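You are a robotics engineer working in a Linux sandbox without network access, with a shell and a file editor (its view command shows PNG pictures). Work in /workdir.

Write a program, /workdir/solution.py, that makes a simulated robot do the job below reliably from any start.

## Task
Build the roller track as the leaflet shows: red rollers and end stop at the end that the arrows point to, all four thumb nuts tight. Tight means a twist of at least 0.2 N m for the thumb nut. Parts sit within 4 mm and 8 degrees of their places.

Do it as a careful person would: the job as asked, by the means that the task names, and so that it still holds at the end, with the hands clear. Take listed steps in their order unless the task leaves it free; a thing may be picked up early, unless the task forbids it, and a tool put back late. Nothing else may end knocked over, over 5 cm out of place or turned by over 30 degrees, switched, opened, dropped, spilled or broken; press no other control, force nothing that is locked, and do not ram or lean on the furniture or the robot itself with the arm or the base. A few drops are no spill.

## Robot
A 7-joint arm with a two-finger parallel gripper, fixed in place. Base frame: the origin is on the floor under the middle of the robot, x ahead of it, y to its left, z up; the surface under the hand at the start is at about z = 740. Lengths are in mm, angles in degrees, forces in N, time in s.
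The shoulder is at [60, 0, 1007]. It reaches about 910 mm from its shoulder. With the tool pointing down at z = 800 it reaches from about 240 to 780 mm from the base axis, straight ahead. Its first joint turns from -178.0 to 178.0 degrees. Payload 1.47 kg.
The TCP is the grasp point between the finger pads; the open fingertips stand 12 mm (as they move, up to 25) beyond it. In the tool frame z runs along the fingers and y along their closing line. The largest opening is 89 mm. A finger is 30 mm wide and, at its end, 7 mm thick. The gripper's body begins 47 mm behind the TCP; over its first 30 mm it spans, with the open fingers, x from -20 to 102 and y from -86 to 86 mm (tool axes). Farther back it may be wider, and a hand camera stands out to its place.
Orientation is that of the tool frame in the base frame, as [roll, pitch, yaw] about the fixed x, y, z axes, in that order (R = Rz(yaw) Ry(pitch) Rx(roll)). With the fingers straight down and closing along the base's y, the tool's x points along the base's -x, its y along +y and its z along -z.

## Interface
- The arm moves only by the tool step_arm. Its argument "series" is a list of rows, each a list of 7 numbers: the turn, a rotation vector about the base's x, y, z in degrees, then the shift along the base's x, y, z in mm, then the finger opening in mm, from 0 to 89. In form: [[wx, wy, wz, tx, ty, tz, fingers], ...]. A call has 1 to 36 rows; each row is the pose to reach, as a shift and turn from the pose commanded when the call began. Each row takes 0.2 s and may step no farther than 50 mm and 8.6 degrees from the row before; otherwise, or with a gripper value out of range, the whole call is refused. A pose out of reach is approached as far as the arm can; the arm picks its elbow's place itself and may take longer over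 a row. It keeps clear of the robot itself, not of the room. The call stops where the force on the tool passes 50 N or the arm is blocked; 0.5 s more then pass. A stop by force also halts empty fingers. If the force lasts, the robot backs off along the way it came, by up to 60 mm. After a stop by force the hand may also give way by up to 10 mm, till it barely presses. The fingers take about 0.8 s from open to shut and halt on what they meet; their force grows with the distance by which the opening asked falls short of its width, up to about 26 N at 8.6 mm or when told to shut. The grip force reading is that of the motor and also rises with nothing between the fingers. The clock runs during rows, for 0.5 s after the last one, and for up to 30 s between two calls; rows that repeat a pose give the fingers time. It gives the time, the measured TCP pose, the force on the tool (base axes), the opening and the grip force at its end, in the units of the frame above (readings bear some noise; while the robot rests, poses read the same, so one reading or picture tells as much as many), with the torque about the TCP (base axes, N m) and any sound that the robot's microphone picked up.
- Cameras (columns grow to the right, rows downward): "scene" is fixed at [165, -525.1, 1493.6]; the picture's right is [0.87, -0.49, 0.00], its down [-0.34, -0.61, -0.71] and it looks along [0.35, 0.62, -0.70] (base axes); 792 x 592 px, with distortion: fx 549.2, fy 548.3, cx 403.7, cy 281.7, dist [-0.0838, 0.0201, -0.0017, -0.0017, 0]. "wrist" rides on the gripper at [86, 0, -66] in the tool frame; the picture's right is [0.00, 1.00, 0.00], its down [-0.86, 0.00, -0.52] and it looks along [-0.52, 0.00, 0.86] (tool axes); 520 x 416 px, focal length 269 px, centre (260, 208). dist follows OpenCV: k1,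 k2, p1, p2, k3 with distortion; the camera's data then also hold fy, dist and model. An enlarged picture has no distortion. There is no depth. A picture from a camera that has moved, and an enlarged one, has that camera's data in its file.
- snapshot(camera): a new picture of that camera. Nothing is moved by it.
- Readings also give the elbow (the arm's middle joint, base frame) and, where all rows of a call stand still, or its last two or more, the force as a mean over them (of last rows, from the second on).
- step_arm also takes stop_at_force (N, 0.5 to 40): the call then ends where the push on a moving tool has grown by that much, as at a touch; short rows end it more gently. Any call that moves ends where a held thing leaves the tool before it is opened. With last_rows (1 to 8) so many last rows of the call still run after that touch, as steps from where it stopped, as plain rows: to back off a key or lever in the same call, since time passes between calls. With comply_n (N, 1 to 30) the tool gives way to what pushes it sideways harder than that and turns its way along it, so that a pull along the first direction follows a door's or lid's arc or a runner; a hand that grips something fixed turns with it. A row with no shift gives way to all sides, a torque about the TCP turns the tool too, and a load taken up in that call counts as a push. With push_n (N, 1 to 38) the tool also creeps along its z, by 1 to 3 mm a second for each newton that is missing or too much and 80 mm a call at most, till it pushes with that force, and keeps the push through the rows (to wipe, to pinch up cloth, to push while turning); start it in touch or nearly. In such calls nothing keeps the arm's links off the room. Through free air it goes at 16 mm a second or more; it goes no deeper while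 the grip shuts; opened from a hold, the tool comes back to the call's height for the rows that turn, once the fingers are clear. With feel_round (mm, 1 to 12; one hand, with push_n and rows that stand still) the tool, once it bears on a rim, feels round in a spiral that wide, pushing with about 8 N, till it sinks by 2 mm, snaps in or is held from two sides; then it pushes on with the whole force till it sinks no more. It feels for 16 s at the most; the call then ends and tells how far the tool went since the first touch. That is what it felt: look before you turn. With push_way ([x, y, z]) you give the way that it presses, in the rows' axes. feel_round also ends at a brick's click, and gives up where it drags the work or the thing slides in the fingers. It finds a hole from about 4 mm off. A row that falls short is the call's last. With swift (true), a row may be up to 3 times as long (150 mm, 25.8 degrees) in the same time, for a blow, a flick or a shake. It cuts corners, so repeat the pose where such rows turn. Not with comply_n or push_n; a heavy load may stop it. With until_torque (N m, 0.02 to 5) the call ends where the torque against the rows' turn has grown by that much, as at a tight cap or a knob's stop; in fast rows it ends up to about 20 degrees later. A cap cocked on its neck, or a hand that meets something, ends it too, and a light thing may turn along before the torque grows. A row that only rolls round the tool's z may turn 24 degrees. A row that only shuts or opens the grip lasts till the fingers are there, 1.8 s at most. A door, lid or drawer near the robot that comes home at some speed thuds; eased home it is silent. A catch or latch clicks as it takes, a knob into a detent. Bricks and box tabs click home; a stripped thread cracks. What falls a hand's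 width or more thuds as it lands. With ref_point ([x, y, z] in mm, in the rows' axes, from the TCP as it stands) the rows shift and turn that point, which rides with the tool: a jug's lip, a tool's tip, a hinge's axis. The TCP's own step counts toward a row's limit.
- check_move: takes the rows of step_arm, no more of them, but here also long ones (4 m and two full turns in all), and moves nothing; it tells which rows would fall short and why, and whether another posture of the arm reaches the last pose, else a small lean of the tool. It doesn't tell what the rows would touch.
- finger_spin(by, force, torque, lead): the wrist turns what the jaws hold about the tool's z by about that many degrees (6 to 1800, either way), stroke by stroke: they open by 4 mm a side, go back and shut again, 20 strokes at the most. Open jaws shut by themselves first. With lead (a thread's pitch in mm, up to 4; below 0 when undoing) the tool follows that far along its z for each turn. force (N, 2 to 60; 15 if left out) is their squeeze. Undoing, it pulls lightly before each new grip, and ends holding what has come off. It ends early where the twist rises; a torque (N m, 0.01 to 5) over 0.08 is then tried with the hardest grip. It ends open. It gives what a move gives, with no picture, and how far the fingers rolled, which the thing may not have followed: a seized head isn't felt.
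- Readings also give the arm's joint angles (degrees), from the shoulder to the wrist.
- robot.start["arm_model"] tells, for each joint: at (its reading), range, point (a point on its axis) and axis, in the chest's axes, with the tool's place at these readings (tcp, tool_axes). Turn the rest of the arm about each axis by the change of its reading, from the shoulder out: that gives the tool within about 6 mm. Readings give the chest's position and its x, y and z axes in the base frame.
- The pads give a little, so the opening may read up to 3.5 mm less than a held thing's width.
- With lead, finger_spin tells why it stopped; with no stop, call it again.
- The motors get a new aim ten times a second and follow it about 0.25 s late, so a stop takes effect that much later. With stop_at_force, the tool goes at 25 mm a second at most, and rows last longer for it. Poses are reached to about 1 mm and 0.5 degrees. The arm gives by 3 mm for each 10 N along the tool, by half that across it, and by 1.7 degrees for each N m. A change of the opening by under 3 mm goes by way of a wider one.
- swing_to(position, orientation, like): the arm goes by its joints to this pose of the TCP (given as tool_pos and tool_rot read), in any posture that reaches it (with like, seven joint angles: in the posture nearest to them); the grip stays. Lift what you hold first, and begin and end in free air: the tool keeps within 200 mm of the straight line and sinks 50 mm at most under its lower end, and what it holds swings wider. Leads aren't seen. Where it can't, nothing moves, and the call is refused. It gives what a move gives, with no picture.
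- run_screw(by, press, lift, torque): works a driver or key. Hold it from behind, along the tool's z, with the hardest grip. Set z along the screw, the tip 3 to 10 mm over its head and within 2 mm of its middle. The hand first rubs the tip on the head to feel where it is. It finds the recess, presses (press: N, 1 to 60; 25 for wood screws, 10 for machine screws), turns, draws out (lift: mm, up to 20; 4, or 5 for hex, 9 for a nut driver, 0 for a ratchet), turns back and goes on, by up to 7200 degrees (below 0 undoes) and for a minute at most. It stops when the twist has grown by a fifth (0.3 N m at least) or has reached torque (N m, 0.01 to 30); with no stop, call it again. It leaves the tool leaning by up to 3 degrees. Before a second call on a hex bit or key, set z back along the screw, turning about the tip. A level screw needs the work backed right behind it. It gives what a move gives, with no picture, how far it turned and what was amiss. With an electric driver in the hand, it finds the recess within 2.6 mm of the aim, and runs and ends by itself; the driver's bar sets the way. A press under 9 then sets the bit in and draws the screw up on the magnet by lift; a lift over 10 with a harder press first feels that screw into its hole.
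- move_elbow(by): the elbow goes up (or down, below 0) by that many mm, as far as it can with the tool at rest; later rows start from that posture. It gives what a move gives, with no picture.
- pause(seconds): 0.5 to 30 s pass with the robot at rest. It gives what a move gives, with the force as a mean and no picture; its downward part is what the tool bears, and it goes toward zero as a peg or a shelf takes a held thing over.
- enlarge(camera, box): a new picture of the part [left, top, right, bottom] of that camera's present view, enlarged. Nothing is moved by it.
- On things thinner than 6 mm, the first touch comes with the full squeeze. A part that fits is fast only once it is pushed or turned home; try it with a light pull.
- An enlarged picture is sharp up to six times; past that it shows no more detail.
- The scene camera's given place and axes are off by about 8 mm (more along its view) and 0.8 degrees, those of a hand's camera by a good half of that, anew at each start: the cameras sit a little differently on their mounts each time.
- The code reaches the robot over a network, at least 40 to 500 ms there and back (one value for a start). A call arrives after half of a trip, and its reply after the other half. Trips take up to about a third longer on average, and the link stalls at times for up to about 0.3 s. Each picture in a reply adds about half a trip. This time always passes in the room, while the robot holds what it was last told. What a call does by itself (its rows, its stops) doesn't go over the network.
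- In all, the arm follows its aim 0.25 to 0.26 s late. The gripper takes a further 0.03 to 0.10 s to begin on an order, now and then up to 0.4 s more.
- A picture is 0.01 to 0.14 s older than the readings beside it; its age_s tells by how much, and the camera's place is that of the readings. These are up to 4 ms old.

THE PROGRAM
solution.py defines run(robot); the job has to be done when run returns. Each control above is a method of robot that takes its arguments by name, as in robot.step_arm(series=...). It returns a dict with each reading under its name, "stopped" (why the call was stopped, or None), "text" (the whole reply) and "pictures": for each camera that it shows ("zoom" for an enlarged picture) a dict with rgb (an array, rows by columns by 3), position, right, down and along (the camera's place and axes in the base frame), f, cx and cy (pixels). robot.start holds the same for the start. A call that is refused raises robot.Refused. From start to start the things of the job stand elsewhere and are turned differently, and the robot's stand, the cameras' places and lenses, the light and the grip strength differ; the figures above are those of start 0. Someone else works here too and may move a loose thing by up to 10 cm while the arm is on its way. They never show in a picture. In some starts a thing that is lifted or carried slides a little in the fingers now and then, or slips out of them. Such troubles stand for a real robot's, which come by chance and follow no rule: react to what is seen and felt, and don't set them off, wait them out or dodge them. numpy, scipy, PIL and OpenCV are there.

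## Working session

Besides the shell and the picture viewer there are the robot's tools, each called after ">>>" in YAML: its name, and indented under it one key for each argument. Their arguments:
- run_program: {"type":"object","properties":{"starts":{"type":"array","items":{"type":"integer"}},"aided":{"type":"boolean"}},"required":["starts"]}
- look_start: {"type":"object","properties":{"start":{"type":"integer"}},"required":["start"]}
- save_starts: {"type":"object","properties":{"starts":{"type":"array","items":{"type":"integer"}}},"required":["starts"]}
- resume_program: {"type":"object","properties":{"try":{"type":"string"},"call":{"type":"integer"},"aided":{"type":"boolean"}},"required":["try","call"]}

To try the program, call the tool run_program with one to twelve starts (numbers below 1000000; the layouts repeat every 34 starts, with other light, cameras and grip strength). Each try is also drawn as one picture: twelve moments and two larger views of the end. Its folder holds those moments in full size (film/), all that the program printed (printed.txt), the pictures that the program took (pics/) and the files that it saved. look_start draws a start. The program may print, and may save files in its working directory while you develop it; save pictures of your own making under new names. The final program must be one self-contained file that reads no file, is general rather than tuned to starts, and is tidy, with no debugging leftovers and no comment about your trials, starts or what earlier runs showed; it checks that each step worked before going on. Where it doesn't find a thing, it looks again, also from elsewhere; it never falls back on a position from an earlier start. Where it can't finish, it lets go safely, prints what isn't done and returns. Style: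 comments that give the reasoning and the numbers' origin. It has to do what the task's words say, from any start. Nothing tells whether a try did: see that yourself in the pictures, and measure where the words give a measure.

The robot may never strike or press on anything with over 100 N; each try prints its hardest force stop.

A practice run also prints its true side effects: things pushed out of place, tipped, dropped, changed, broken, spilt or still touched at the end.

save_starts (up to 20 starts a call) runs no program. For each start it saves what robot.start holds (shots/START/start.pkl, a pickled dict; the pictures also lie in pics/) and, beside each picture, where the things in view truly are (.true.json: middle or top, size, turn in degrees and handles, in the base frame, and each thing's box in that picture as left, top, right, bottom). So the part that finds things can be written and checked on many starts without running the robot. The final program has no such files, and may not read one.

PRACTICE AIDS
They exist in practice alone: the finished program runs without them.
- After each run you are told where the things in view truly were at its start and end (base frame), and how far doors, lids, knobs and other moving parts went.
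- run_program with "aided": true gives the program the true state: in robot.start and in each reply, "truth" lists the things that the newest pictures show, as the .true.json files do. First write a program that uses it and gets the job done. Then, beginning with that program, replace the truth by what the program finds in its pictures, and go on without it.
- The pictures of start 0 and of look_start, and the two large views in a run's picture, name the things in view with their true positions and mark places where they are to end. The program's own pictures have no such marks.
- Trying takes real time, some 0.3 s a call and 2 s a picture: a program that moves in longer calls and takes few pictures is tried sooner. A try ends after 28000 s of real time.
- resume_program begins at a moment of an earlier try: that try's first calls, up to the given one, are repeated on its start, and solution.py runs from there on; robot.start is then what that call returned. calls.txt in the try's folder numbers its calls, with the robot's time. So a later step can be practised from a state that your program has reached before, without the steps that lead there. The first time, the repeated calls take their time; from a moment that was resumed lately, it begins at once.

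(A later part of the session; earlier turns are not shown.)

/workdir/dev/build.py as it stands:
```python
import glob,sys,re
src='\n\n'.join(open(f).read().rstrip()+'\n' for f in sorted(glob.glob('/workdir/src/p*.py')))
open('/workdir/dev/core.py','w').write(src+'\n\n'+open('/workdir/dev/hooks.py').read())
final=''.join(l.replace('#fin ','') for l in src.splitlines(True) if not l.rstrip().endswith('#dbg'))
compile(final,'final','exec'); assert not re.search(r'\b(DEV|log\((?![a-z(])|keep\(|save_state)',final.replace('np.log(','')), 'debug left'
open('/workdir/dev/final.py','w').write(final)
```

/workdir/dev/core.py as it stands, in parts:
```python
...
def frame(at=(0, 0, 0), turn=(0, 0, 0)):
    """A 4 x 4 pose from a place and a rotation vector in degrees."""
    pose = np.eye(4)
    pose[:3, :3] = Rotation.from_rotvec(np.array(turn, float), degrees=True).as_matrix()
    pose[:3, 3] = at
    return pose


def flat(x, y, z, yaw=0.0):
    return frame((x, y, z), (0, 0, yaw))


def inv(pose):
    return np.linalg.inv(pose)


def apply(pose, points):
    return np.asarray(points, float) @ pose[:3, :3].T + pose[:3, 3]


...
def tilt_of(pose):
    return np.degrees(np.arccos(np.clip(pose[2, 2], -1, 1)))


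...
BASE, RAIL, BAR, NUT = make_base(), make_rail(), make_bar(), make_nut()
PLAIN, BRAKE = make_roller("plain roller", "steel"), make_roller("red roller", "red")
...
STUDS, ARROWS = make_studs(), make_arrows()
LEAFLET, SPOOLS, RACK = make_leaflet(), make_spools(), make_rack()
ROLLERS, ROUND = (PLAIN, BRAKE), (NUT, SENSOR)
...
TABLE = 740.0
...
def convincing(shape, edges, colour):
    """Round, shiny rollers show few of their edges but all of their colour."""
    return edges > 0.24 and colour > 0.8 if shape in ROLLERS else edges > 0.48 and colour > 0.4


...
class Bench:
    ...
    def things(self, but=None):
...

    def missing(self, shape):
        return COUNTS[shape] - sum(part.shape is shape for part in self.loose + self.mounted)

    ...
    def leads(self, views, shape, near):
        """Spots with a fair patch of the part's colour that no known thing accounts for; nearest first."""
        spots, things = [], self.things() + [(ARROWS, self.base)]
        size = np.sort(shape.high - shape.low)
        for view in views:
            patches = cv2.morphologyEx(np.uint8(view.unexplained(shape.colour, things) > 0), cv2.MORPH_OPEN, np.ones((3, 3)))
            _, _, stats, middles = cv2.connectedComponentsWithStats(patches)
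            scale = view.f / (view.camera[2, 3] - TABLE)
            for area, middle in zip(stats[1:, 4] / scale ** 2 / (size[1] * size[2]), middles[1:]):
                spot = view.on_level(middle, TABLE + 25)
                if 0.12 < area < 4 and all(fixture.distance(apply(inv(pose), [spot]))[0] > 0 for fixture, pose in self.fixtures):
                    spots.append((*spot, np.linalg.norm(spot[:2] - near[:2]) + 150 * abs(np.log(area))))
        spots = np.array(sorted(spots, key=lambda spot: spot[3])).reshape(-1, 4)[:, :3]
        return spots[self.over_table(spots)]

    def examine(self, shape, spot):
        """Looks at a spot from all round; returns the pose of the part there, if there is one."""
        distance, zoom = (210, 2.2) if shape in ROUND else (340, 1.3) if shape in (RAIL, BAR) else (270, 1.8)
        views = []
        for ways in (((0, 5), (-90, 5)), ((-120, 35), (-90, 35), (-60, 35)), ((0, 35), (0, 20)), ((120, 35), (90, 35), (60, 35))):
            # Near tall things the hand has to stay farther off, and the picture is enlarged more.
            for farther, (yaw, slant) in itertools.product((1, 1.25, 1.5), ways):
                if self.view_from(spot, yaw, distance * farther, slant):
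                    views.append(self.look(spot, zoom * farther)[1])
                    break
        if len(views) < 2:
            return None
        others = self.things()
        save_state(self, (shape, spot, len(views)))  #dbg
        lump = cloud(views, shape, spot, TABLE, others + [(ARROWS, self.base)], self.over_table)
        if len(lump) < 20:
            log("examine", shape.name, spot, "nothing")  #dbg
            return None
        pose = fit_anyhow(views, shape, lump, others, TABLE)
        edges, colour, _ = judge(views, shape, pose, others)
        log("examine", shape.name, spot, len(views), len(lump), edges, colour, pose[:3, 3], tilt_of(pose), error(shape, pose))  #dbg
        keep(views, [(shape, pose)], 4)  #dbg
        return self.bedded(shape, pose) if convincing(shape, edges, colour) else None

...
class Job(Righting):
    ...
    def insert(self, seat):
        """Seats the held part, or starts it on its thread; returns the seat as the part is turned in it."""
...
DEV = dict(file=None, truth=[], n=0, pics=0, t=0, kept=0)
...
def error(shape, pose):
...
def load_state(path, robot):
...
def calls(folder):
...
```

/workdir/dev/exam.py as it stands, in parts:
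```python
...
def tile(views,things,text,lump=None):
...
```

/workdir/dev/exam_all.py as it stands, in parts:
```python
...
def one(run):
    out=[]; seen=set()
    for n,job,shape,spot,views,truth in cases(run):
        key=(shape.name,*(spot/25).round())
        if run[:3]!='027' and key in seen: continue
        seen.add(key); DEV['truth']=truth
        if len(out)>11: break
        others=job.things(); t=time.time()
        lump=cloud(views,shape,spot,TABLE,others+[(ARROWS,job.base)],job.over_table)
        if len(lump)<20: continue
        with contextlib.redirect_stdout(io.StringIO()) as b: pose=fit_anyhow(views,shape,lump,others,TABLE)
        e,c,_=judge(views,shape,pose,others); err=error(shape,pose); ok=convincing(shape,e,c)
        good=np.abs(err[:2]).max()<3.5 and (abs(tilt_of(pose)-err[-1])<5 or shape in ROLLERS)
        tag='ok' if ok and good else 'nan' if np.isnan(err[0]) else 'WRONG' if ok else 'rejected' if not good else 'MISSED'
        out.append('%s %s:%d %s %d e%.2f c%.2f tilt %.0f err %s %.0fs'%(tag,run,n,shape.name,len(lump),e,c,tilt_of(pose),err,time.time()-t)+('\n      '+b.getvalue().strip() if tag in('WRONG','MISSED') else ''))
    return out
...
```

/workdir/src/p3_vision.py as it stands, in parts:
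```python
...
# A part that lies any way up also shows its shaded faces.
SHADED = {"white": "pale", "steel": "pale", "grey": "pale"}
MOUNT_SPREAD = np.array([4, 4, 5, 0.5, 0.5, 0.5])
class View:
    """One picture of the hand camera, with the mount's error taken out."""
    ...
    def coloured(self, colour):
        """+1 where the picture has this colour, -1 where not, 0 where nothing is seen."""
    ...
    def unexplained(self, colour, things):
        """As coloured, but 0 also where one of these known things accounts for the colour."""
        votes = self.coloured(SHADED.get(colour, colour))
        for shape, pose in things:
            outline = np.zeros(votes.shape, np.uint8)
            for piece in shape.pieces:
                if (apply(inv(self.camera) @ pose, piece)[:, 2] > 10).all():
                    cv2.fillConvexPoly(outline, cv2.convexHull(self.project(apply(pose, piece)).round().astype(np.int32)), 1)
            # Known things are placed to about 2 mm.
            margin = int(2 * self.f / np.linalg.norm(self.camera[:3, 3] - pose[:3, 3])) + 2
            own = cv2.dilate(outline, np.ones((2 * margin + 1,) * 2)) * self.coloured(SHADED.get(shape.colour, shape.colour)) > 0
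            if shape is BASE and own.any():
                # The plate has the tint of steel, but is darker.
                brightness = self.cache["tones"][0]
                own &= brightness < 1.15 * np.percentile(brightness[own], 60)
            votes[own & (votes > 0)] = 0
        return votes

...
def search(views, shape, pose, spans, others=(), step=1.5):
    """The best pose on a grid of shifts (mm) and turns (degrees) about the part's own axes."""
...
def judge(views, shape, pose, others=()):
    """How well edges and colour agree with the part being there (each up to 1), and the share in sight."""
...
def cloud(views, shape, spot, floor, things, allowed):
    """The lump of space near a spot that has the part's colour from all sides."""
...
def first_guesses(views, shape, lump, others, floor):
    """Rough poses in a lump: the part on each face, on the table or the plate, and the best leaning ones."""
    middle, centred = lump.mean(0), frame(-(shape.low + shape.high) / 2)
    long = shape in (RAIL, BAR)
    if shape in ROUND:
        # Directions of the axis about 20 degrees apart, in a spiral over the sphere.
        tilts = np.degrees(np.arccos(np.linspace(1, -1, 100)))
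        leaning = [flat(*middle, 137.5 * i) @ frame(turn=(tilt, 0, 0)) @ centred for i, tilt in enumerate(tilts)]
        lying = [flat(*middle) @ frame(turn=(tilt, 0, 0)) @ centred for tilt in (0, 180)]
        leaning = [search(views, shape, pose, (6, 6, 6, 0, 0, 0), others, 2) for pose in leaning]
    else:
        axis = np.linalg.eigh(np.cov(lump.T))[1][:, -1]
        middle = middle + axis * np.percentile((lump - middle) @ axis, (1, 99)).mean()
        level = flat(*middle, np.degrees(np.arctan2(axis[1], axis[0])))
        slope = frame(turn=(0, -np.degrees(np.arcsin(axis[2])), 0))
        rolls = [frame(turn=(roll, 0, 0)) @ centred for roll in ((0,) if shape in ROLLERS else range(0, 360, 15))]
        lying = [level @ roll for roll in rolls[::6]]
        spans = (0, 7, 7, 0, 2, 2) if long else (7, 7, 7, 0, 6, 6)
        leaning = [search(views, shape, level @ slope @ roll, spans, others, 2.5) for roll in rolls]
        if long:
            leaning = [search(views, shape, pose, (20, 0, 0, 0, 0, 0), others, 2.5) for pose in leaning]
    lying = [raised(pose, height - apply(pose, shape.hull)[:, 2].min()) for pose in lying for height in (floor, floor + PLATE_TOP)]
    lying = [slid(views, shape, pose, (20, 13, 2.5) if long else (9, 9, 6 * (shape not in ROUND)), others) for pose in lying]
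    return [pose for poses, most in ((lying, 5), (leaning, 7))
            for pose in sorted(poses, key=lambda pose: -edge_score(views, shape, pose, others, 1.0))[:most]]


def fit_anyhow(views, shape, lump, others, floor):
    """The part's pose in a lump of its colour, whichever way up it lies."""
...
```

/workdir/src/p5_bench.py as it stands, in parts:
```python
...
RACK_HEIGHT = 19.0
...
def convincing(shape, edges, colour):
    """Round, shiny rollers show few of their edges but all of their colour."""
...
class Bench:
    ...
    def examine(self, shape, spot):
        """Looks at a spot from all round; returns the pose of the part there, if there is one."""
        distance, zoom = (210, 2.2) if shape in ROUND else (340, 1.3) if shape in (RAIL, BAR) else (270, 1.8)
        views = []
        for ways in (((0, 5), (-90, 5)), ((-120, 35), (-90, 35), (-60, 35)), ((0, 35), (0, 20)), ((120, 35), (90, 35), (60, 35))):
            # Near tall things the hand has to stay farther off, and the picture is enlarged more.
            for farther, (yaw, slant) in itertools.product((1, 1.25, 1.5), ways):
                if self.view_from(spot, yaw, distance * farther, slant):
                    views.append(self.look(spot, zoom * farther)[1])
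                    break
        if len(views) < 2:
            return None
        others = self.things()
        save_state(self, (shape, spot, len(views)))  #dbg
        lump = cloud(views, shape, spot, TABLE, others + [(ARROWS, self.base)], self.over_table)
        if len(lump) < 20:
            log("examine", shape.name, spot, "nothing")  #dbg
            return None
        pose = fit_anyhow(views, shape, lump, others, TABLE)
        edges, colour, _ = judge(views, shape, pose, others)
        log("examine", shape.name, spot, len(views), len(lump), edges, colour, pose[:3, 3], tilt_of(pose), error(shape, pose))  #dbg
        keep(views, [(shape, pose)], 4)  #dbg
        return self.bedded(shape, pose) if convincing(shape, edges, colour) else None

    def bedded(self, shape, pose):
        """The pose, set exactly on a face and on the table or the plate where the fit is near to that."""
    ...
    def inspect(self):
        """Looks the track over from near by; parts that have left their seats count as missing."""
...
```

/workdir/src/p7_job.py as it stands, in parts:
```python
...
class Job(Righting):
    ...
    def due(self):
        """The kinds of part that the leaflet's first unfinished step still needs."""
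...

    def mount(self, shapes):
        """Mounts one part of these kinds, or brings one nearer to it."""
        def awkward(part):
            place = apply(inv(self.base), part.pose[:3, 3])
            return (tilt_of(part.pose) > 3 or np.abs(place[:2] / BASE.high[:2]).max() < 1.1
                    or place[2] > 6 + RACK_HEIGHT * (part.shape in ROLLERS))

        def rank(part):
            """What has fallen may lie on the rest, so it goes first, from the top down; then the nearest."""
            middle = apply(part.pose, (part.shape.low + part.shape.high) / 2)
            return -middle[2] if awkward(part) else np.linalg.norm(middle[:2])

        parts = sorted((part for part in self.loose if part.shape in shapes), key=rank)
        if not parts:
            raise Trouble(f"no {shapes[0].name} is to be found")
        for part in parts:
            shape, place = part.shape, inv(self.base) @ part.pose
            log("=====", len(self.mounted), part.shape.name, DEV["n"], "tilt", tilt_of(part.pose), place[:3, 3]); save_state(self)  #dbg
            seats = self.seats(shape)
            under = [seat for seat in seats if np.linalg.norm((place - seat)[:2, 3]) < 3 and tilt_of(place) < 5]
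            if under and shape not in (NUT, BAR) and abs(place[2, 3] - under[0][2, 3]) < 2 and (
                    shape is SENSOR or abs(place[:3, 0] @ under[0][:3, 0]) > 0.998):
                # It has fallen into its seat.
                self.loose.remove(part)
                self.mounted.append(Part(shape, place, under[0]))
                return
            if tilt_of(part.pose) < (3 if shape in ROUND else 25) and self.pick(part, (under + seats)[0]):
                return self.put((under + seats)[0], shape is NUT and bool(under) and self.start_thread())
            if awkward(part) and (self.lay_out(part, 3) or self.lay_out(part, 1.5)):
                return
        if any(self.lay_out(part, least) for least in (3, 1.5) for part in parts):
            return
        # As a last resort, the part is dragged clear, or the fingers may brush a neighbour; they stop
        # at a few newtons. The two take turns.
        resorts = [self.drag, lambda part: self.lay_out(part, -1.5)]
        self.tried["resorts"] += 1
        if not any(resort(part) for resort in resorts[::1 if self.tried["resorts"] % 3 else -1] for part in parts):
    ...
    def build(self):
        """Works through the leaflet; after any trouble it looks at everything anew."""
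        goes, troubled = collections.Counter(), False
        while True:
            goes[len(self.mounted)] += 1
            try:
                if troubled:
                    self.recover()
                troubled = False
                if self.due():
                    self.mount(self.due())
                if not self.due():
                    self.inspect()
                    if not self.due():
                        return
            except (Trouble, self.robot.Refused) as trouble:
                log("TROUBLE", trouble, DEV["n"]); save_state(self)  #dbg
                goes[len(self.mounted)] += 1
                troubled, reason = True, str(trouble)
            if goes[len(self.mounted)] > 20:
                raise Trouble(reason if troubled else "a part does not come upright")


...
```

View /tmp/z.png

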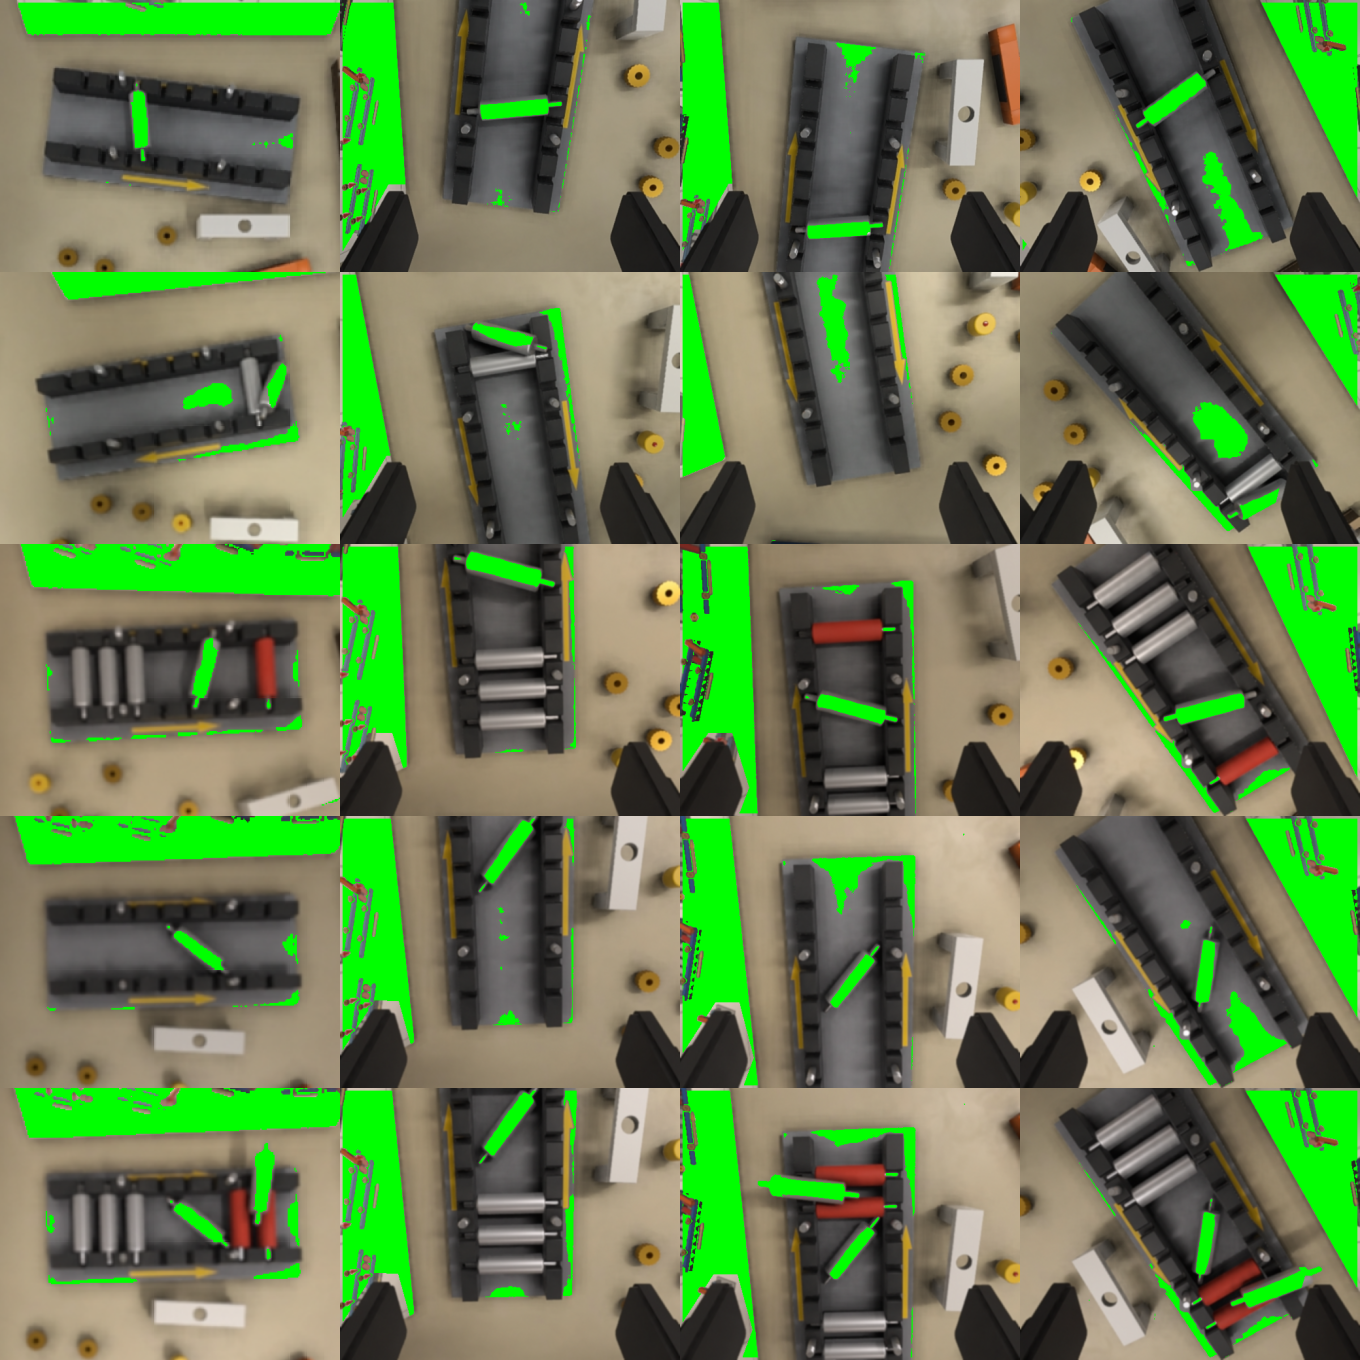

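```bash
cd /workdir && python3 - <<'E'
def sub(f,a,b):
    s=open(f).read(); assert s.count(a)==1,(f,a,s.count(a)); open(f,'w').write(s.replace(a,b))
sub('src/p3_vision.py','''        for shape, pose in things:
            outline = np.zeros(votes.shape, np.uint8)''','''        for shape, pose in sorted(things, key=lambda thing: thing[0] is BASE):
            outline = np.zeros(votes.shape, np.uint8)''')
sub('src/p3_vision.py','''            own = cv2.dilate(outline, np.ones((2 * margin + 1,) * 2)) * self.coloured(SHADED.get(shape.colour, shape.colour)) > 0
            if shape is BASE and own.any():
                # The plate has the tint of steel, but is darker.
                brightness = self.cache["tones"][0]
                own &= brightness < 1.15 * np.percentile(brightness[own], 60)
            votes[own & (votes > 0)] = 0
''','''            outline = cv2.dilate(outline, np.ones((2 * margin + 1,) * 2))
            own = (outline > 0) & (votes > 0) & (self.coloured(SHADED.get(shape.colour, shape.colour)) > 0)
            if shape is BASE and own.any():
                # The plate, which comes last, has the tint of steel but is darker.
                brightness = self.cache["tones"][0]
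                own &= brightness < 1.2 * np.percentile(brightness[own], 65)
            votes[own] = 0
''')
sub('src/p3_vision.py','''SHADED = {"white": "pale", "steel": "pale", "grey": "pale"}''','''SHADED = {"white": "pale", "steel": "pale", "grey": "pale", "paper": "pale"}''')
sub('src/p3_vision.py','''        if long:
            leaning = [search(views, shape, pose, (20, 0, 0, 0, 0, 0), others, 2.5) for pose in leaning]
''','''        if long:
            leaning = [search(views, shape, pose, (20, 0, 0, 0, 0, 0), others, 2.5) for pose in leaning]
        if shape in ROLLERS:
            # On top of other rollers only a bit of this one may stand out, which tells no direction.
            leaning += [search(views, shape, flat(*middle, yaw) @ frame(turn=(0, dip, 0)), (30, 9, 12, 0, 0, 0), others, 3)
                        for yaw in range(0, 180, 10) for dip in range(-24, 25, 12)]
''')
sub('src/p5_bench.py','''    def missing(self, shape):''','''    def scenery(self):
        """All that is known to show a part's colour."""
        return self.things() + [(ARROWS, self.base), (STUDS, self.base)] + [thing for thing in self.fixtures if thing[0] is LEAFLET]

    def missing(self, shape):''')
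sub('src/p5_bench.py','''spots, things = [], self.things() + [(ARROWS, self.base)]''','''spots, things = [], self.scenery()''')
sub('src/p5_bench.py','''others + [(ARROWS, self.base)], self.over_table)''','''self.scenery(), self.over_table)''')
sub('src/p5_bench.py','''    """Round, shiny rollers show few of their edges but all of their colour."""
    return edges > 0.24 and colour > 0.8 if shape in ROLLERS else edges > 0.48 and colour > 0.4''','''    """From afar the round, shiny rollers show few of their edges but all of their colour."""
    return edges > 0.48 and colour > 0.4 or shape in ROLLERS and edges > max(0.24, 0.64 - colour / 2)''')
E
sed -i 's/others+\[(ARROWS,job.base)\]/job.scenery()/' dev/exam.py dev/exam_all.py
python3 dev/build.py; cat > /tmp/s2.py <<'E'
import sys; sys.path.insert(0,'/workdir/dev')
from core import *
import re,glob,core
from exam import tile
from multiprocessing import Pool
def one(run):
    run,n=run.split(':'); n=int(n); out=[]; rows=[]
    core.log=lambda *a:None
    c=calls('/workdir/runs/'+run); job,_=load_state('/workdir/runs/%s/state_%04d.pkl'%(run,n),None)
    ov=[i for i in range(n,n+14) if c[i][0]=='snapshot'][:3]
    m=0;ns=[]
    for x in open('/workdir/runs/%s/dev.log'%run):
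        q=re.match(r'   #(\d+)',x)
        if q: m=int(q.group(1))
        if x.startswith('inspect') and m>n: ns.append(m+2)
    idx=[i for i in range(ns[0]+1) if c[i][0]=='enlarge'][-3:]
    far=[View(c[i][2]['pictures']['wrist'],88.7,job.eyes) for i in ov]; views=[View(c[i][2]['pictures']['zoom'],88.7,job.eyes) for i in idx]
    DEV['truth']=sum([c[i-1][2].get('truth') or [] for i in idx],[])
    near=job.arm.pose[:3,3]
    ls=job.leads(far,PLAIN,near); out.append('%s %d leads %s'%(run,n,ls[:5,:2].round().tolist()))
    t=time.time(); lump=cloud(views,PLAIN,ls[0],TABLE,job.scenery(),job.over_table)
    if len(lump)<20: return out+['nothing'],tile(views,[],run)
    pose=fit_anyhow(views,PLAIN,lump,job.things(),TABLE)
    out.append('   %d %s %s %.1fs'%(len(lump),np.array(judge(views,PLAIN,pose,job.things())),error(PLAIN,pose),time.time()-t))
    return out,tile(views,[(PLAIN,pose)],run)
res=Pool(4).map(one,sys.argv[1:])
for o,_ in res: print('\n'.join(o))
cv2.imwrite('/tmp/z.png',cv2.resize(np.vstack([r[1] for r in res])[:,:1170,::-1],None,fx=.6,fy=.6,interpolation=cv2.INTER_AREA))
E
OMP_NUM_THREADS=1 python3 /tmp/s2.py 031_start205:68 031_start207:86 031_start208:179 031_start208:316 031_start209:102 031_start209:317 031_start206:357
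```

```text
031_start205 68 leads [[718.0, 52.0], [722.0, 21.0], [719.0, 36.0], [836.0, 432.0]]
   2930 [0.51 1.   1.  ] [-0.1 -2.2  4.5 -4.8 88. ] 30.5s
031_start207 86 leads [[674.0, -12.0], [685.0, -8.0]]
   386 [0.54 0.89 1.  ] [ -0.1   0.8  -0.1 -10.7 116. ] 19.0s
031_start208 179 leads [[683.0, -67.0], [681.0, -83.0], [681.0, -102.0], [820.0, 397.0]]
   3002 [0.5 1.  1. ] [-0.   0.5  4.8  5.  92. ] 33.2s
031_start208 316 leads [[692.0, -90.0], [667.0, -60.0], [682.0, -106.0], [674.0, -95.0], [668.0, -76.0]]
   2448 [0.52 1.   1.  ] [ 0.  -0.1  1.3 -0.9 90. ] 34.5s
031_start209 102 leads [[610.0, -99.0], [618.0, -91.0], [610.0, -94.0], [427.0, -393.0], [331.0, 162.0]]
   2248 [0.25 1.   1.  ] [-2.9  0.9 -0.1 10.7 90. ] 24.1s
031_start209 317 leads [[671.0, -162.0], [618.0, -92.0], [610.0, -99.0], [674.0, -185.0], [611.0, -95.0]]
   689 [0.5 1.  1. ] [-0.5 -0.3 -0.1  0.7 90. ] 16.8s
031_start206 357 leads [[695.0, -17.0], [694.0, 4.0], [683.0, -35.0], [677.0, -423.0]]
   3496 [0.53 1.   1.  ] [ 0.2  1.5  3.9 -0.3 84. ] 16.8s
```

View /tmp/z.png

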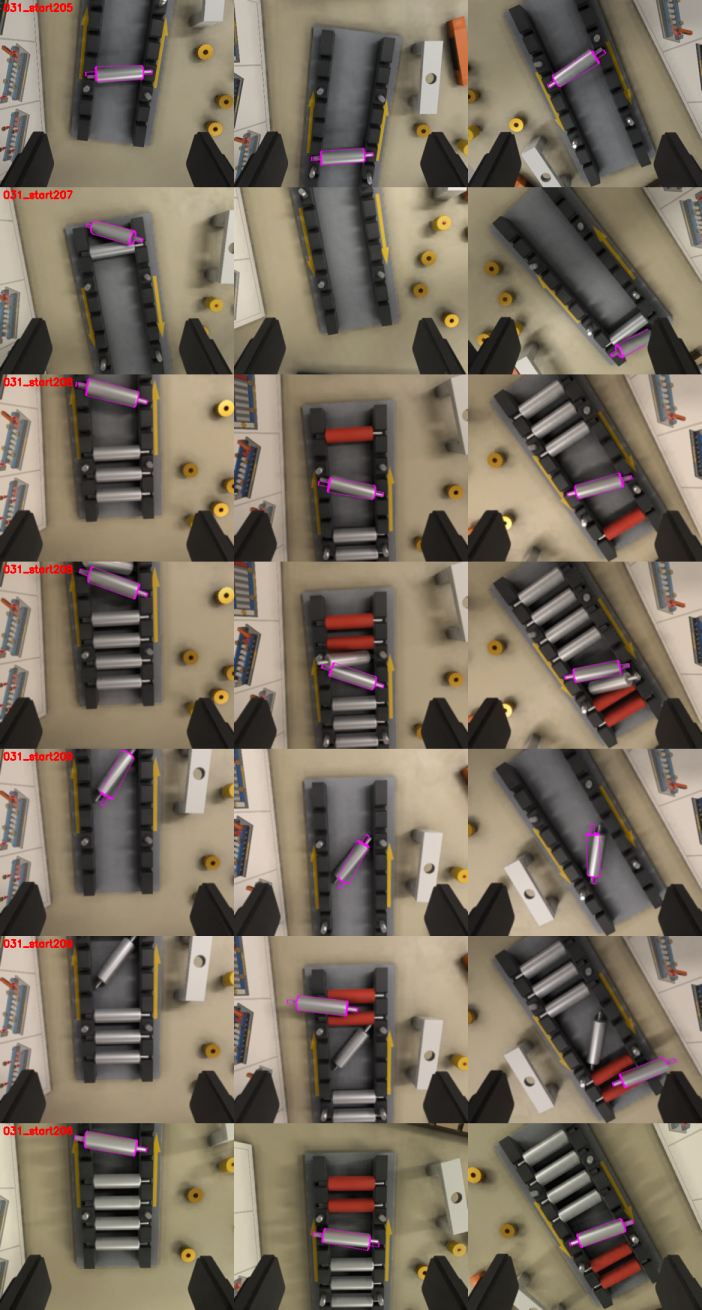

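```bash
cd /workdir && python3 - <<'E'
def sub(f,a,b):
    s=open(f).read(); assert s.count(a)==1,(f,a,s.count(a)); open(f,'w').write(s.replace(a,b))
s=open('src/p7_job.py').read()
i=s.index('    def mount(self, shapes):'); j=s.index('        if not parts:')
s=s[:i]+'''    def on_track(self, part):
        return np.abs(apply(inv(self.base), part.pose[:3, 3])[:2] / BASE.high[:2]).max() < 1.1

    def awkward(self, part):
        """Whether a part has fallen: it leans, or lies on the track or on something else."""
        height = part.pose[2, 3] - self.base[2, 3] - RACK_HEIGHT * (part.shape in ROLLERS)
        return tilt_of(part.pose) > 3 or height > 6 or self.on_track(part)

    def mount(self, shapes):
        """Mounts one part of these kinds, or brings one nearer to it."""
        def rank(part):
            """What has fallen may lie on the rest, so it goes first, from the top down; then the nearest."""
            middle = apply(part.pose, (part.shape.low + part.shape.high) / 2)
            return -middle[2] if self.awkward(part) else np.linalg.norm(middle[:2])

        parts = sorted((part for part in self.loose if part.shape in shapes), key=rank)
'''+s[j:]
open('src/p7_job.py','w').write(s)
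sub('src/p7_job.py','if awkward(part) and (','if self.awkward(part) and (')
sub('src/p7_job.py','''                if self.due():
                    self.mount(self.due())
                if not self.due():
                    self.inspect()
''','''                strays = [part for part in self.loose if self.on_track(part)]
                if self.due():
                    self.mount(self.due())
                # Taking a fallen part off the track may have unseated others.
                if not self.due() or any(part not in self.loose for part in strays):
                    self.inspect()
''')
sub('src/p5_bench.py','''        return self.bedded(shape, pose) if convincing(shape, edges, colour) else None''','''        return self.bedded(shape, pose) if edges > 0.33 and convincing(shape, edges, colour) else None''')
E
python3 dev/build.py; cp dev/sol_slip_roll.py solution.py
```

```text
(no output)
```

>>> run_program:
  starts: [205,206,207,208,209,210]
  aided: true

```text
start 205: the program ran to its end; ended at 1324 s after 751 calls; force stops 0; side effects: none; picture: runs/032_start205/film.png
truly, at the start (base frame, mm): track base middle [708.0, -7.0, 772.0], turned -97.0 degrees; notched rail middle [669.0, 208.0, 755.0], turned -4.0 degrees; guide bar middle [615.0, 316.0, 753.0], turned 1.0 degrees; notched rail middle [637.0, 263.0, 755.0], turned -2.0 degrees; guide bar middle [638.0, 372.0, 753.0], turned 3.0 degrees; plain roller middle [499.0, -313.0, 759.0], turned 6.0 degrees; plain roller middle [541.0, -309.0, 759.0], turned 6.0 degrees; plain roller middle [625.0, -301.0, 759.0], turned 6.0 degrees; plain roller middle [667.0, -297.0, 759.0], turned 6.0 degrees; plain roller middle [750.0, -289.0, 759.0], turned 6.0 degrees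; plain roller middle [792.0, -284.0, 759.0], turned 6.0 degrees; brake roller middle [583.0, -305.0, 759.0], turned 6.0 degrees; brake roller middle [708.0, -293.0, 759.0], turned 6.0 degrees; end stop middle [514.0, -140.0, 750.0], turned -165.0 degrees; sensor bridge middle [578.0, -99.0, 765.0], turned 0.0 degrees; tray sensor middle [491.0, 28.0, 755.0], turned -138.0 degrees
truly, at the end (base frame, mm): track base middle [708.0, -7.0, 772.0], turned -97.0 degrees; notched rail middle [661.0, -1.0, 765.0], turned -97.0 degrees; guide bar middle [615.0, 316.0, 753.0], turned 1.0 degrees; notched rail middle [755.0, -12.0, 765.0], turned -97.0 degrees; guide bar middle [638.0, 372.0, 753.0], turned 3.0 degrees; plain roller middle [722.0, 112.0, 771.0], turned -97.0 degrees; plain roller middle [719.0, 78.0, 771.0], turned -97.0 degrees; plain roller middle [714.0, 44.0, 771.0], turned 83.0 degrees; plain roller middle [710.0, 11.0, 771.0], turned 83.0 degrees; plain roller middle [835.0, -117.0, 751.0], turned -171.0 degrees; plain roller middle [704.0, -24.0, 771.0], turned -97.0 degrees; brake roller middle [693.0, -124.0, 771.0], turned 83.0 degrees; brake roller middle [698.0, -90.0, 771.0], turned -97.0 degrees; end stop middle [514.0, -140.0, 750.0], turned -165.0 degrees; sensor bridge middle [578.0, -99.0, 765.0], turned 0.0 degrees; tray sensor middle [491.0, 28.0, 755.0], turned -138.0 degrees
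crashed view(*vantage)
  File "/workdir/dev/core.py", line 1115, in overview
    views = [self.look()[0] for y in sides if self.view_from((x, y, TABLE), yaw, 490, 0)]
             ~~~~~~~~~^^
  File "/workdir/dev/core.py", line 1055, in look
    view = View(self.robot.snapshot(camera="wrist")["pictures"]["wrist"], self.arm.width, self.eyes)
                ~~~~~~~~~~~~~~~~~~~^^^^^^^^^^^^^^^^
  File "/workdir/dev/core.py", line 2127, in call
    if DEV['n'] > DEV.get('cap', 1e9): raise RuntimeError('call cap')
                                       ^^^^^^^^^^^^^^^^^^^^^^^^^^^^^^
RuntimeError: call cap

start 206: the program ran to its end; ended at 635 s after 341 calls; force stops 0; side effects: none; picture: runs/032_start206/film.png
truly, at the start (base frame, mm): track base middle [676.0, 18.0, 772.0], turned -89.0 degrees; notched rail middle [582.0, 235.0, 755.0], turned -2.0 degrees; guide bar middle [600.0, 368.0, 753.0], turned 0.0 degrees; notched rail middle [662.0, 306.0, 755.0], turned 8.0 degrees; guide bar middle [647.0, 427.0, 753.0], turned 4.0 degrees; plain roller middle [459.0, -227.0, 759.0], turned -11.0 degrees; plain roller middle [500.0, -235.0, 759.0], turned -11.0 degrees; plain roller middle [582.0, -252.0, 759.0], turned -11.0 degrees; plain roller middle [623.0, -260.0, 759.0], turned -11.0 degrees; plain roller middle [706.0, -276.0, 759.0], turned -11.0 degrees; plain roller middle [747.0, -285.0, 759.0], turned -11.0 degrees; brake roller middle [541.0, -243.0, 759.0], turned -11.0 degrees; brake roller middle [664.0, -268.0, 759.0], turned -11.0 degrees; end stop middle [435.0, -39.0, 750.0], turned -10.0 degrees; sensor bridge middle [533.0, -77.0, 765.0], turned 28.0 degrees; tray sensor middle [493.0, 8.0, 755.0], turned -89.0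 degrees
truly, at the end (base frame, mm): track base middle [676.0, 18.0, 772.0], turned -89.0 degrees; notched rail middle [724.0, 20.0, 765.0], turned -89.0 degrees; guide bar middle [600.0, 368.0, 753.0], turned 0.0 degrees; notched rail middle [629.0, 18.0, 765.0], turned -89.0 degrees; guide bar middle [647.0, 427.0, 753.0], turned 4.0 degrees; plain roller middle [674.0, 138.0, 771.0], turned -89.0 degrees; plain roller middle [674.0, 104.0, 771.0], turned 91.0 degrees; plain roller middle [675.0, 70.0, 771.0], turned 91.0 degrees; plain roller middle [674.0, 36.0, 771.0], turned 91.0 degrees; plain roller middle [676.0, 2.0, 771.0], turned 91.0 degrees; plain roller middle [677.0, -32.0, 771.0], turned -89.0 degrees; brake roller middle [678.0, -100.0, 771.0], turned 91.0 degrees; brake roller middle [678.0, -66.0, 771.0], turned 171.0 degrees; end stop middle [435.0, -39.0, 750.0], turned -10.0 degrees; sensor bridge middle [533.0, -76.0, 765.0], turned 25.0 degrees; tray sensor middle [493.0, 8.0, 755.0], turned -89.0 degrees
The roller track is built.

start 207: the program ran to its end; ended at 723 s after 391 calls; force stops 0; side effects: none; picture: runs/032_start207/film.png
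truly, at the start (base frame, mm): track base middle [649.0, 136.0, 772.0], turned 100.0 degrees; notched rail middle [397.0, 323.0, 755.0], turned -90.0 degrees; guide bar middle [588.0, 422.0, 753.0], turned -4.0 degrees; notched rail middle [624.0, 359.0, 755.0], turned -4.0 degrees; guide bar middle [640.0, 505.0, 753.0], turned -1.0 degrees; plain roller middle [463.0, -204.0, 759.0], turned 9.0 degrees; plain roller middle [504.0, -197.0, 759.0], turned 9.0 degrees; plain roller middle [587.0, -183.0, 759.0], turned 9.0 degrees; plain roller middle [628.0, -177.0, 759.0], turned 9.0 degrees; plain roller middle [711.0, -163.0, 759.0], turned 9.0 degrees; plain roller middle [753.0, -157.0, 759.0], turned 9.0 degrees; brake roller middle [546.0, -190.0, 759.0], turned 9.0 degrees; brake roller middle [670.0, -170.0, 759.0], turned 9.0 degrees; end stop middle [433.0, 17.0, 750.0], turned 175.0 degrees; sensor bridge middle [482.0, 16.0, 765.0], turned -1.0 degrees; tray sensor middle [489.0, 115.0, 755.0], turned -147.0 degrees
truly, at the end (base frame, mm): track base middle [649.0, 136.0, 772.0], turned 100.0 degrees; notched rail middle [696.0, 144.0, 765.0], turned -80.0 degrees; guide bar middle [588.0, 422.0, 753.0], turned -4.0 degrees; notched rail middle [603.0, 128.0, 765.0], turned -80.0 degrees; guide bar middle [640.0, 505.0, 753.0], turned -1.0 degrees; plain roller middle [669.0, 19.0, 771.0], turned -81.0 degrees; plain roller middle [658.0, 85.0, 771.0], turned 100.0 degrees; plain roller middle [664.0, 53.0, 771.0], turned 100.0 degrees; plain roller middle [651.0, 120.0, 771.0], turned 100.0 degrees; plain roller middle [645.0, 152.0, 771.0], turned -80.0 degrees; plain roller middle [641.0, 187.0, 771.0], turned 100.0 degrees; brake roller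 middle [629.0, 254.0, 771.0], turned -80.0 degrees; brake roller middle [634.0, 220.0, 771.0], turned -80.0 degrees; end stop middle [433.0, 17.0, 750.0], turned 175.0 degrees; sensor bridge middle [482.0, 16.0, 765.0], turned -1.0 degrees; tray sensor middle [489.0, 115.0, 755.0], turned -147.0 degrees
The roller track is built.

start 208: the program ran to its end; ended at 612 s after 349 calls; force stops 0; side effects: none; picture: runs/032_start208/film.png
truly, at the start (base frame, mm): track base middle [674.0, -41.0, 772.0], turned -87.0 degrees; notched rail middle [591.0, 177.0, 755.0], turned 0.0 degrees; guide bar middle [603.0, 260.0, 753.0], turned -3.0 degrees; notched rail middle [681.0, 214.0, 755.0], turned 0.0 degrees; guide bar middle [606.0, 332.0, 753.0], turned -2.0 degrees; plain roller middle [448.0, -396.0, 759.0], turned 15.0 degrees; plain roller middle [488.0, -385.0, 759.0], turned 15.0 degrees; plain roller middle [569.0, -363.0, 759.0], turned 15.0 degrees; plain roller middle [610.0, -352.0, 759.0], turned 15.0 degrees; plain roller middle [691.0, -330.0, 759.0], turned 15.0 degrees; plain roller middle [732.0, -319.0, 759.0], turned 15.0 degrees; brake roller middle [529.0, -374.0, 759.0], turned 15.0 degrees; brake roller middle [650.0, -341.0, 759.0], turned 15.0 degrees; end stop middle [427.0, -94.0, 750.0], turned -8.0 degrees; sensor bridge middle [515.0, -186.0, 765.0], turned 22.0 degrees; tray sensor middle [533.0, 135.0, 755.0], turned 23.0 degrees
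truly, at the end (base frame, mm): track base middle [674.0, -41.0, 772.0], turned -87.0 degrees; notched rail middle [721.0, -39.0, 765.0], turned -87.0 degrees; guide bar middle [603.0, 260.0, 753.0], turned -3.0 degrees; notched rail middle [627.0, -44.0, 765.0], turned -87.0 degrees; guide bar middle [606.0, 332.0, 753.0], turned -2.0 degrees; plain roller middle [667.0, 78.0, 771.0], turned -87.0 degrees; plain roller middle [669.0, 44.0, 771.0], turned 93.0 degrees; plain roller middle [671.0, 9.0, 771.0], turned 93.0 degrees; plain roller middle [673.0, -24.0, 771.0], turned 93.0 degrees; plain roller middle [674.0, -59.0, 771.0], turned 93.0 degrees; plain roller middle [677.0, -92.0, 771.0], turned -86.0 degrees; brake roller middle [681.0, -161.0, 771.0], turned -87.0 degrees; brake roller middle [679.0, -127.0, 771.0], turned -87.0 degrees; end stop middle [427.0, -94.0, 750.0], turned -8.0 degrees; sensor bridge middle [515.0, -186.0, 765.0], turned 22.0 degrees; tray sensor middle [533.0, 135.0, 755.0], turned 23.0 degrees
The roller track is built.

start 209: the program ran to its end; ended at 713 s after 377 calls; force stops 0; side effects: none; picture: runs/032_start209/film.png
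truly, at the start (base frame, mm): track base middle [611.0, -66.0, 772.0], turned -88.0 degrees; notched rail middle [550.0, 170.0, 755.0], turned 0.0 degrees; guide bar middle [550.0, 268.0, 753.0], turned 0.0 degrees; notched rail middle [608.0, 220.0, 755.0], turned -5.0 degrees; guide bar middle [561.0, 341.0, 753.0], turned -169.0 degrees; plain roller middle [433.0, -408.0, 759.0], turned 9.0 degrees; plain roller middle [474.0, -402.0, 759.0], turned 9.0 degrees; plain roller middle [557.0, -389.0, 759.0], turned 9.0 degrees; plain roller middle [599.0, -383.0, 759.0], turned 9.0 degrees; plain roller middle [682.0, -370.0, 759.0], turned 9.0 degrees; plain roller middle [723.0, -363.0, 759.0], turned 9.0 degrees; brake roller middle [516.0, -395.0, 759.0], turned 9.0 degrees; brake roller middle [640.0, -376.0, 759.0], turned 9.0 degrees; end stop middle [392.0, -210.0, 750.0], turned 36.0 degrees; sensor bridge middle [493.0, -95.0, 765.0], turned -2.0 degrees; tray sensor middle [424.0, -75.0, 755.0], turned -114.0 degrees
truly, at the end (base frame, mm): track base middle [611.0, -66.0, 772.0], turned -88.0 degrees; notched rail middle [659.0, -64.0, 765.0], turned -88.0 degrees; guide bar middle [550.0, 268.0, 753.0], turned 0.0 degrees; notched rail middle [564.0, -67.0, 765.0], turned -88.0 degrees; guide bar middle [561.0, 341.0, 753.0], turned -169.0 degrees; plain roller middle [607.0, 54.0, 771.0], turned 92.0 degrees; plain roller middle [608.0, 19.0, 771.0], turned -88.0 degrees; plain roller middle [608.0, -14.0, 771.0], turned 92.0 degrees; plain roller middle [609.0, -48.0, 771.0], turned 92.0 degrees; plain roller middle [611.0, -83.0, 771.0], turned -88.0 degrees; plain roller middle [612.0, -116.0, 771.0], turned 92.0 degrees; brake roller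 middle [616.0, -185.0, 771.0], turned 92.0 degrees; brake roller middle [614.0, -150.0, 771.0], turned 92.0 degrees; end stop middle [392.0, -210.0, 750.0], turned 36.0 degrees; sensor bridge middle [493.0, -95.0, 765.0], turned -2.0 degrees; tray sensor middle [424.0, -75.0, 755.0], turned -114.0 degrees
The roller track is built.

start 210: the program ran to its end; ended at 793 s after 376 calls; force stops 0; side effects: none; picture: runs/032_start210/film.png
truly, at the start (base frame, mm): track base middle [602.0, -65.0, 772.0], turned -95.0 degrees; notched rail middle [536.0, 158.0, 755.0], turned -3.0 degrees; guide bar middle [506.0, 362.0, 753.0], turned 1.0 degrees; notched rail middle [576.0, 223.0, 755.0], turned -3.0 degrees; guide bar middle [629.0, 292.0, 753.0], turned -176.0 degrees; plain roller middle [443.0, -367.0, 759.0], turned 7.0 degrees; plain roller middle [485.0, -362.0, 759.0], turned 7.0 degrees; plain roller middle [569.0, -352.0, 759.0], turned 7.0 degrees; plain roller middle [610.0, -347.0, 759.0], turned 7.0 degrees; plain roller middle [694.0, -337.0, 759.0], turned 7.0 degrees; plain roller middle [735.0, -333.0, 759.0], turned 7.0 degrees; brake roller middle [527.0, -357.0, 759.0], turned 7.0 degrees; brake roller middle [652.0, -342.0, 759.0], turned 7.0 degrees; end stop middle [446.0, -198.0, 750.0], turned -42.0 degrees; sensor bridge middle [470.0, -64.0, 765.0], turned 3.0 degrees; tray sensor middle [378.0, -24.0, 755.0], turned 47.0 degrees
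truly, at the end (base frame, mm): track base middle [602.0, -65.0, 772.0], turned -95.0 degrees; notched rail middle [650.0, -68.0, 765.0], turned -95.0 degrees; guide bar middle [506.0, 362.0, 753.0], turned 1.0 degrees; notched rail middle [556.0, -60.0, 765.0], turned -95.0 degrees; guide bar middle [629.0, 292.0, 753.0], turned -176.0 degrees; plain roller middle [612.0, 54.0, 771.0], turned 85.0 degrees; plain roller middle [611.0, 21.0, 771.0], turned -95.0 degrees; plain roller middle [607.0, -13.0, 771.0], turned -7.0 degrees; plain roller middle [605.0, -48.0, 771.0], turned 85.0 degrees; plain roller middle [601.0, -81.0, 771.0], turned 85.0 degrees; plain roller middle [598.0, -115.0, 771.0], turned 85.0 degrees; brake roller middle [593.0, -183.0, 771.0], turned 85.0 degrees; brake roller middle [596.0, -149.0, 771.0], turned 85.0 degrees; end stop middle [446.0, -198.0, 750.0], turned -42.0 degrees; sensor bridge middle [470.0, -64.0, 765.0], turned 3.0 degrees; tray sensor middle [378.0, -24.0, 755.0], turned 47.0 degrees
The roller track is built.
```

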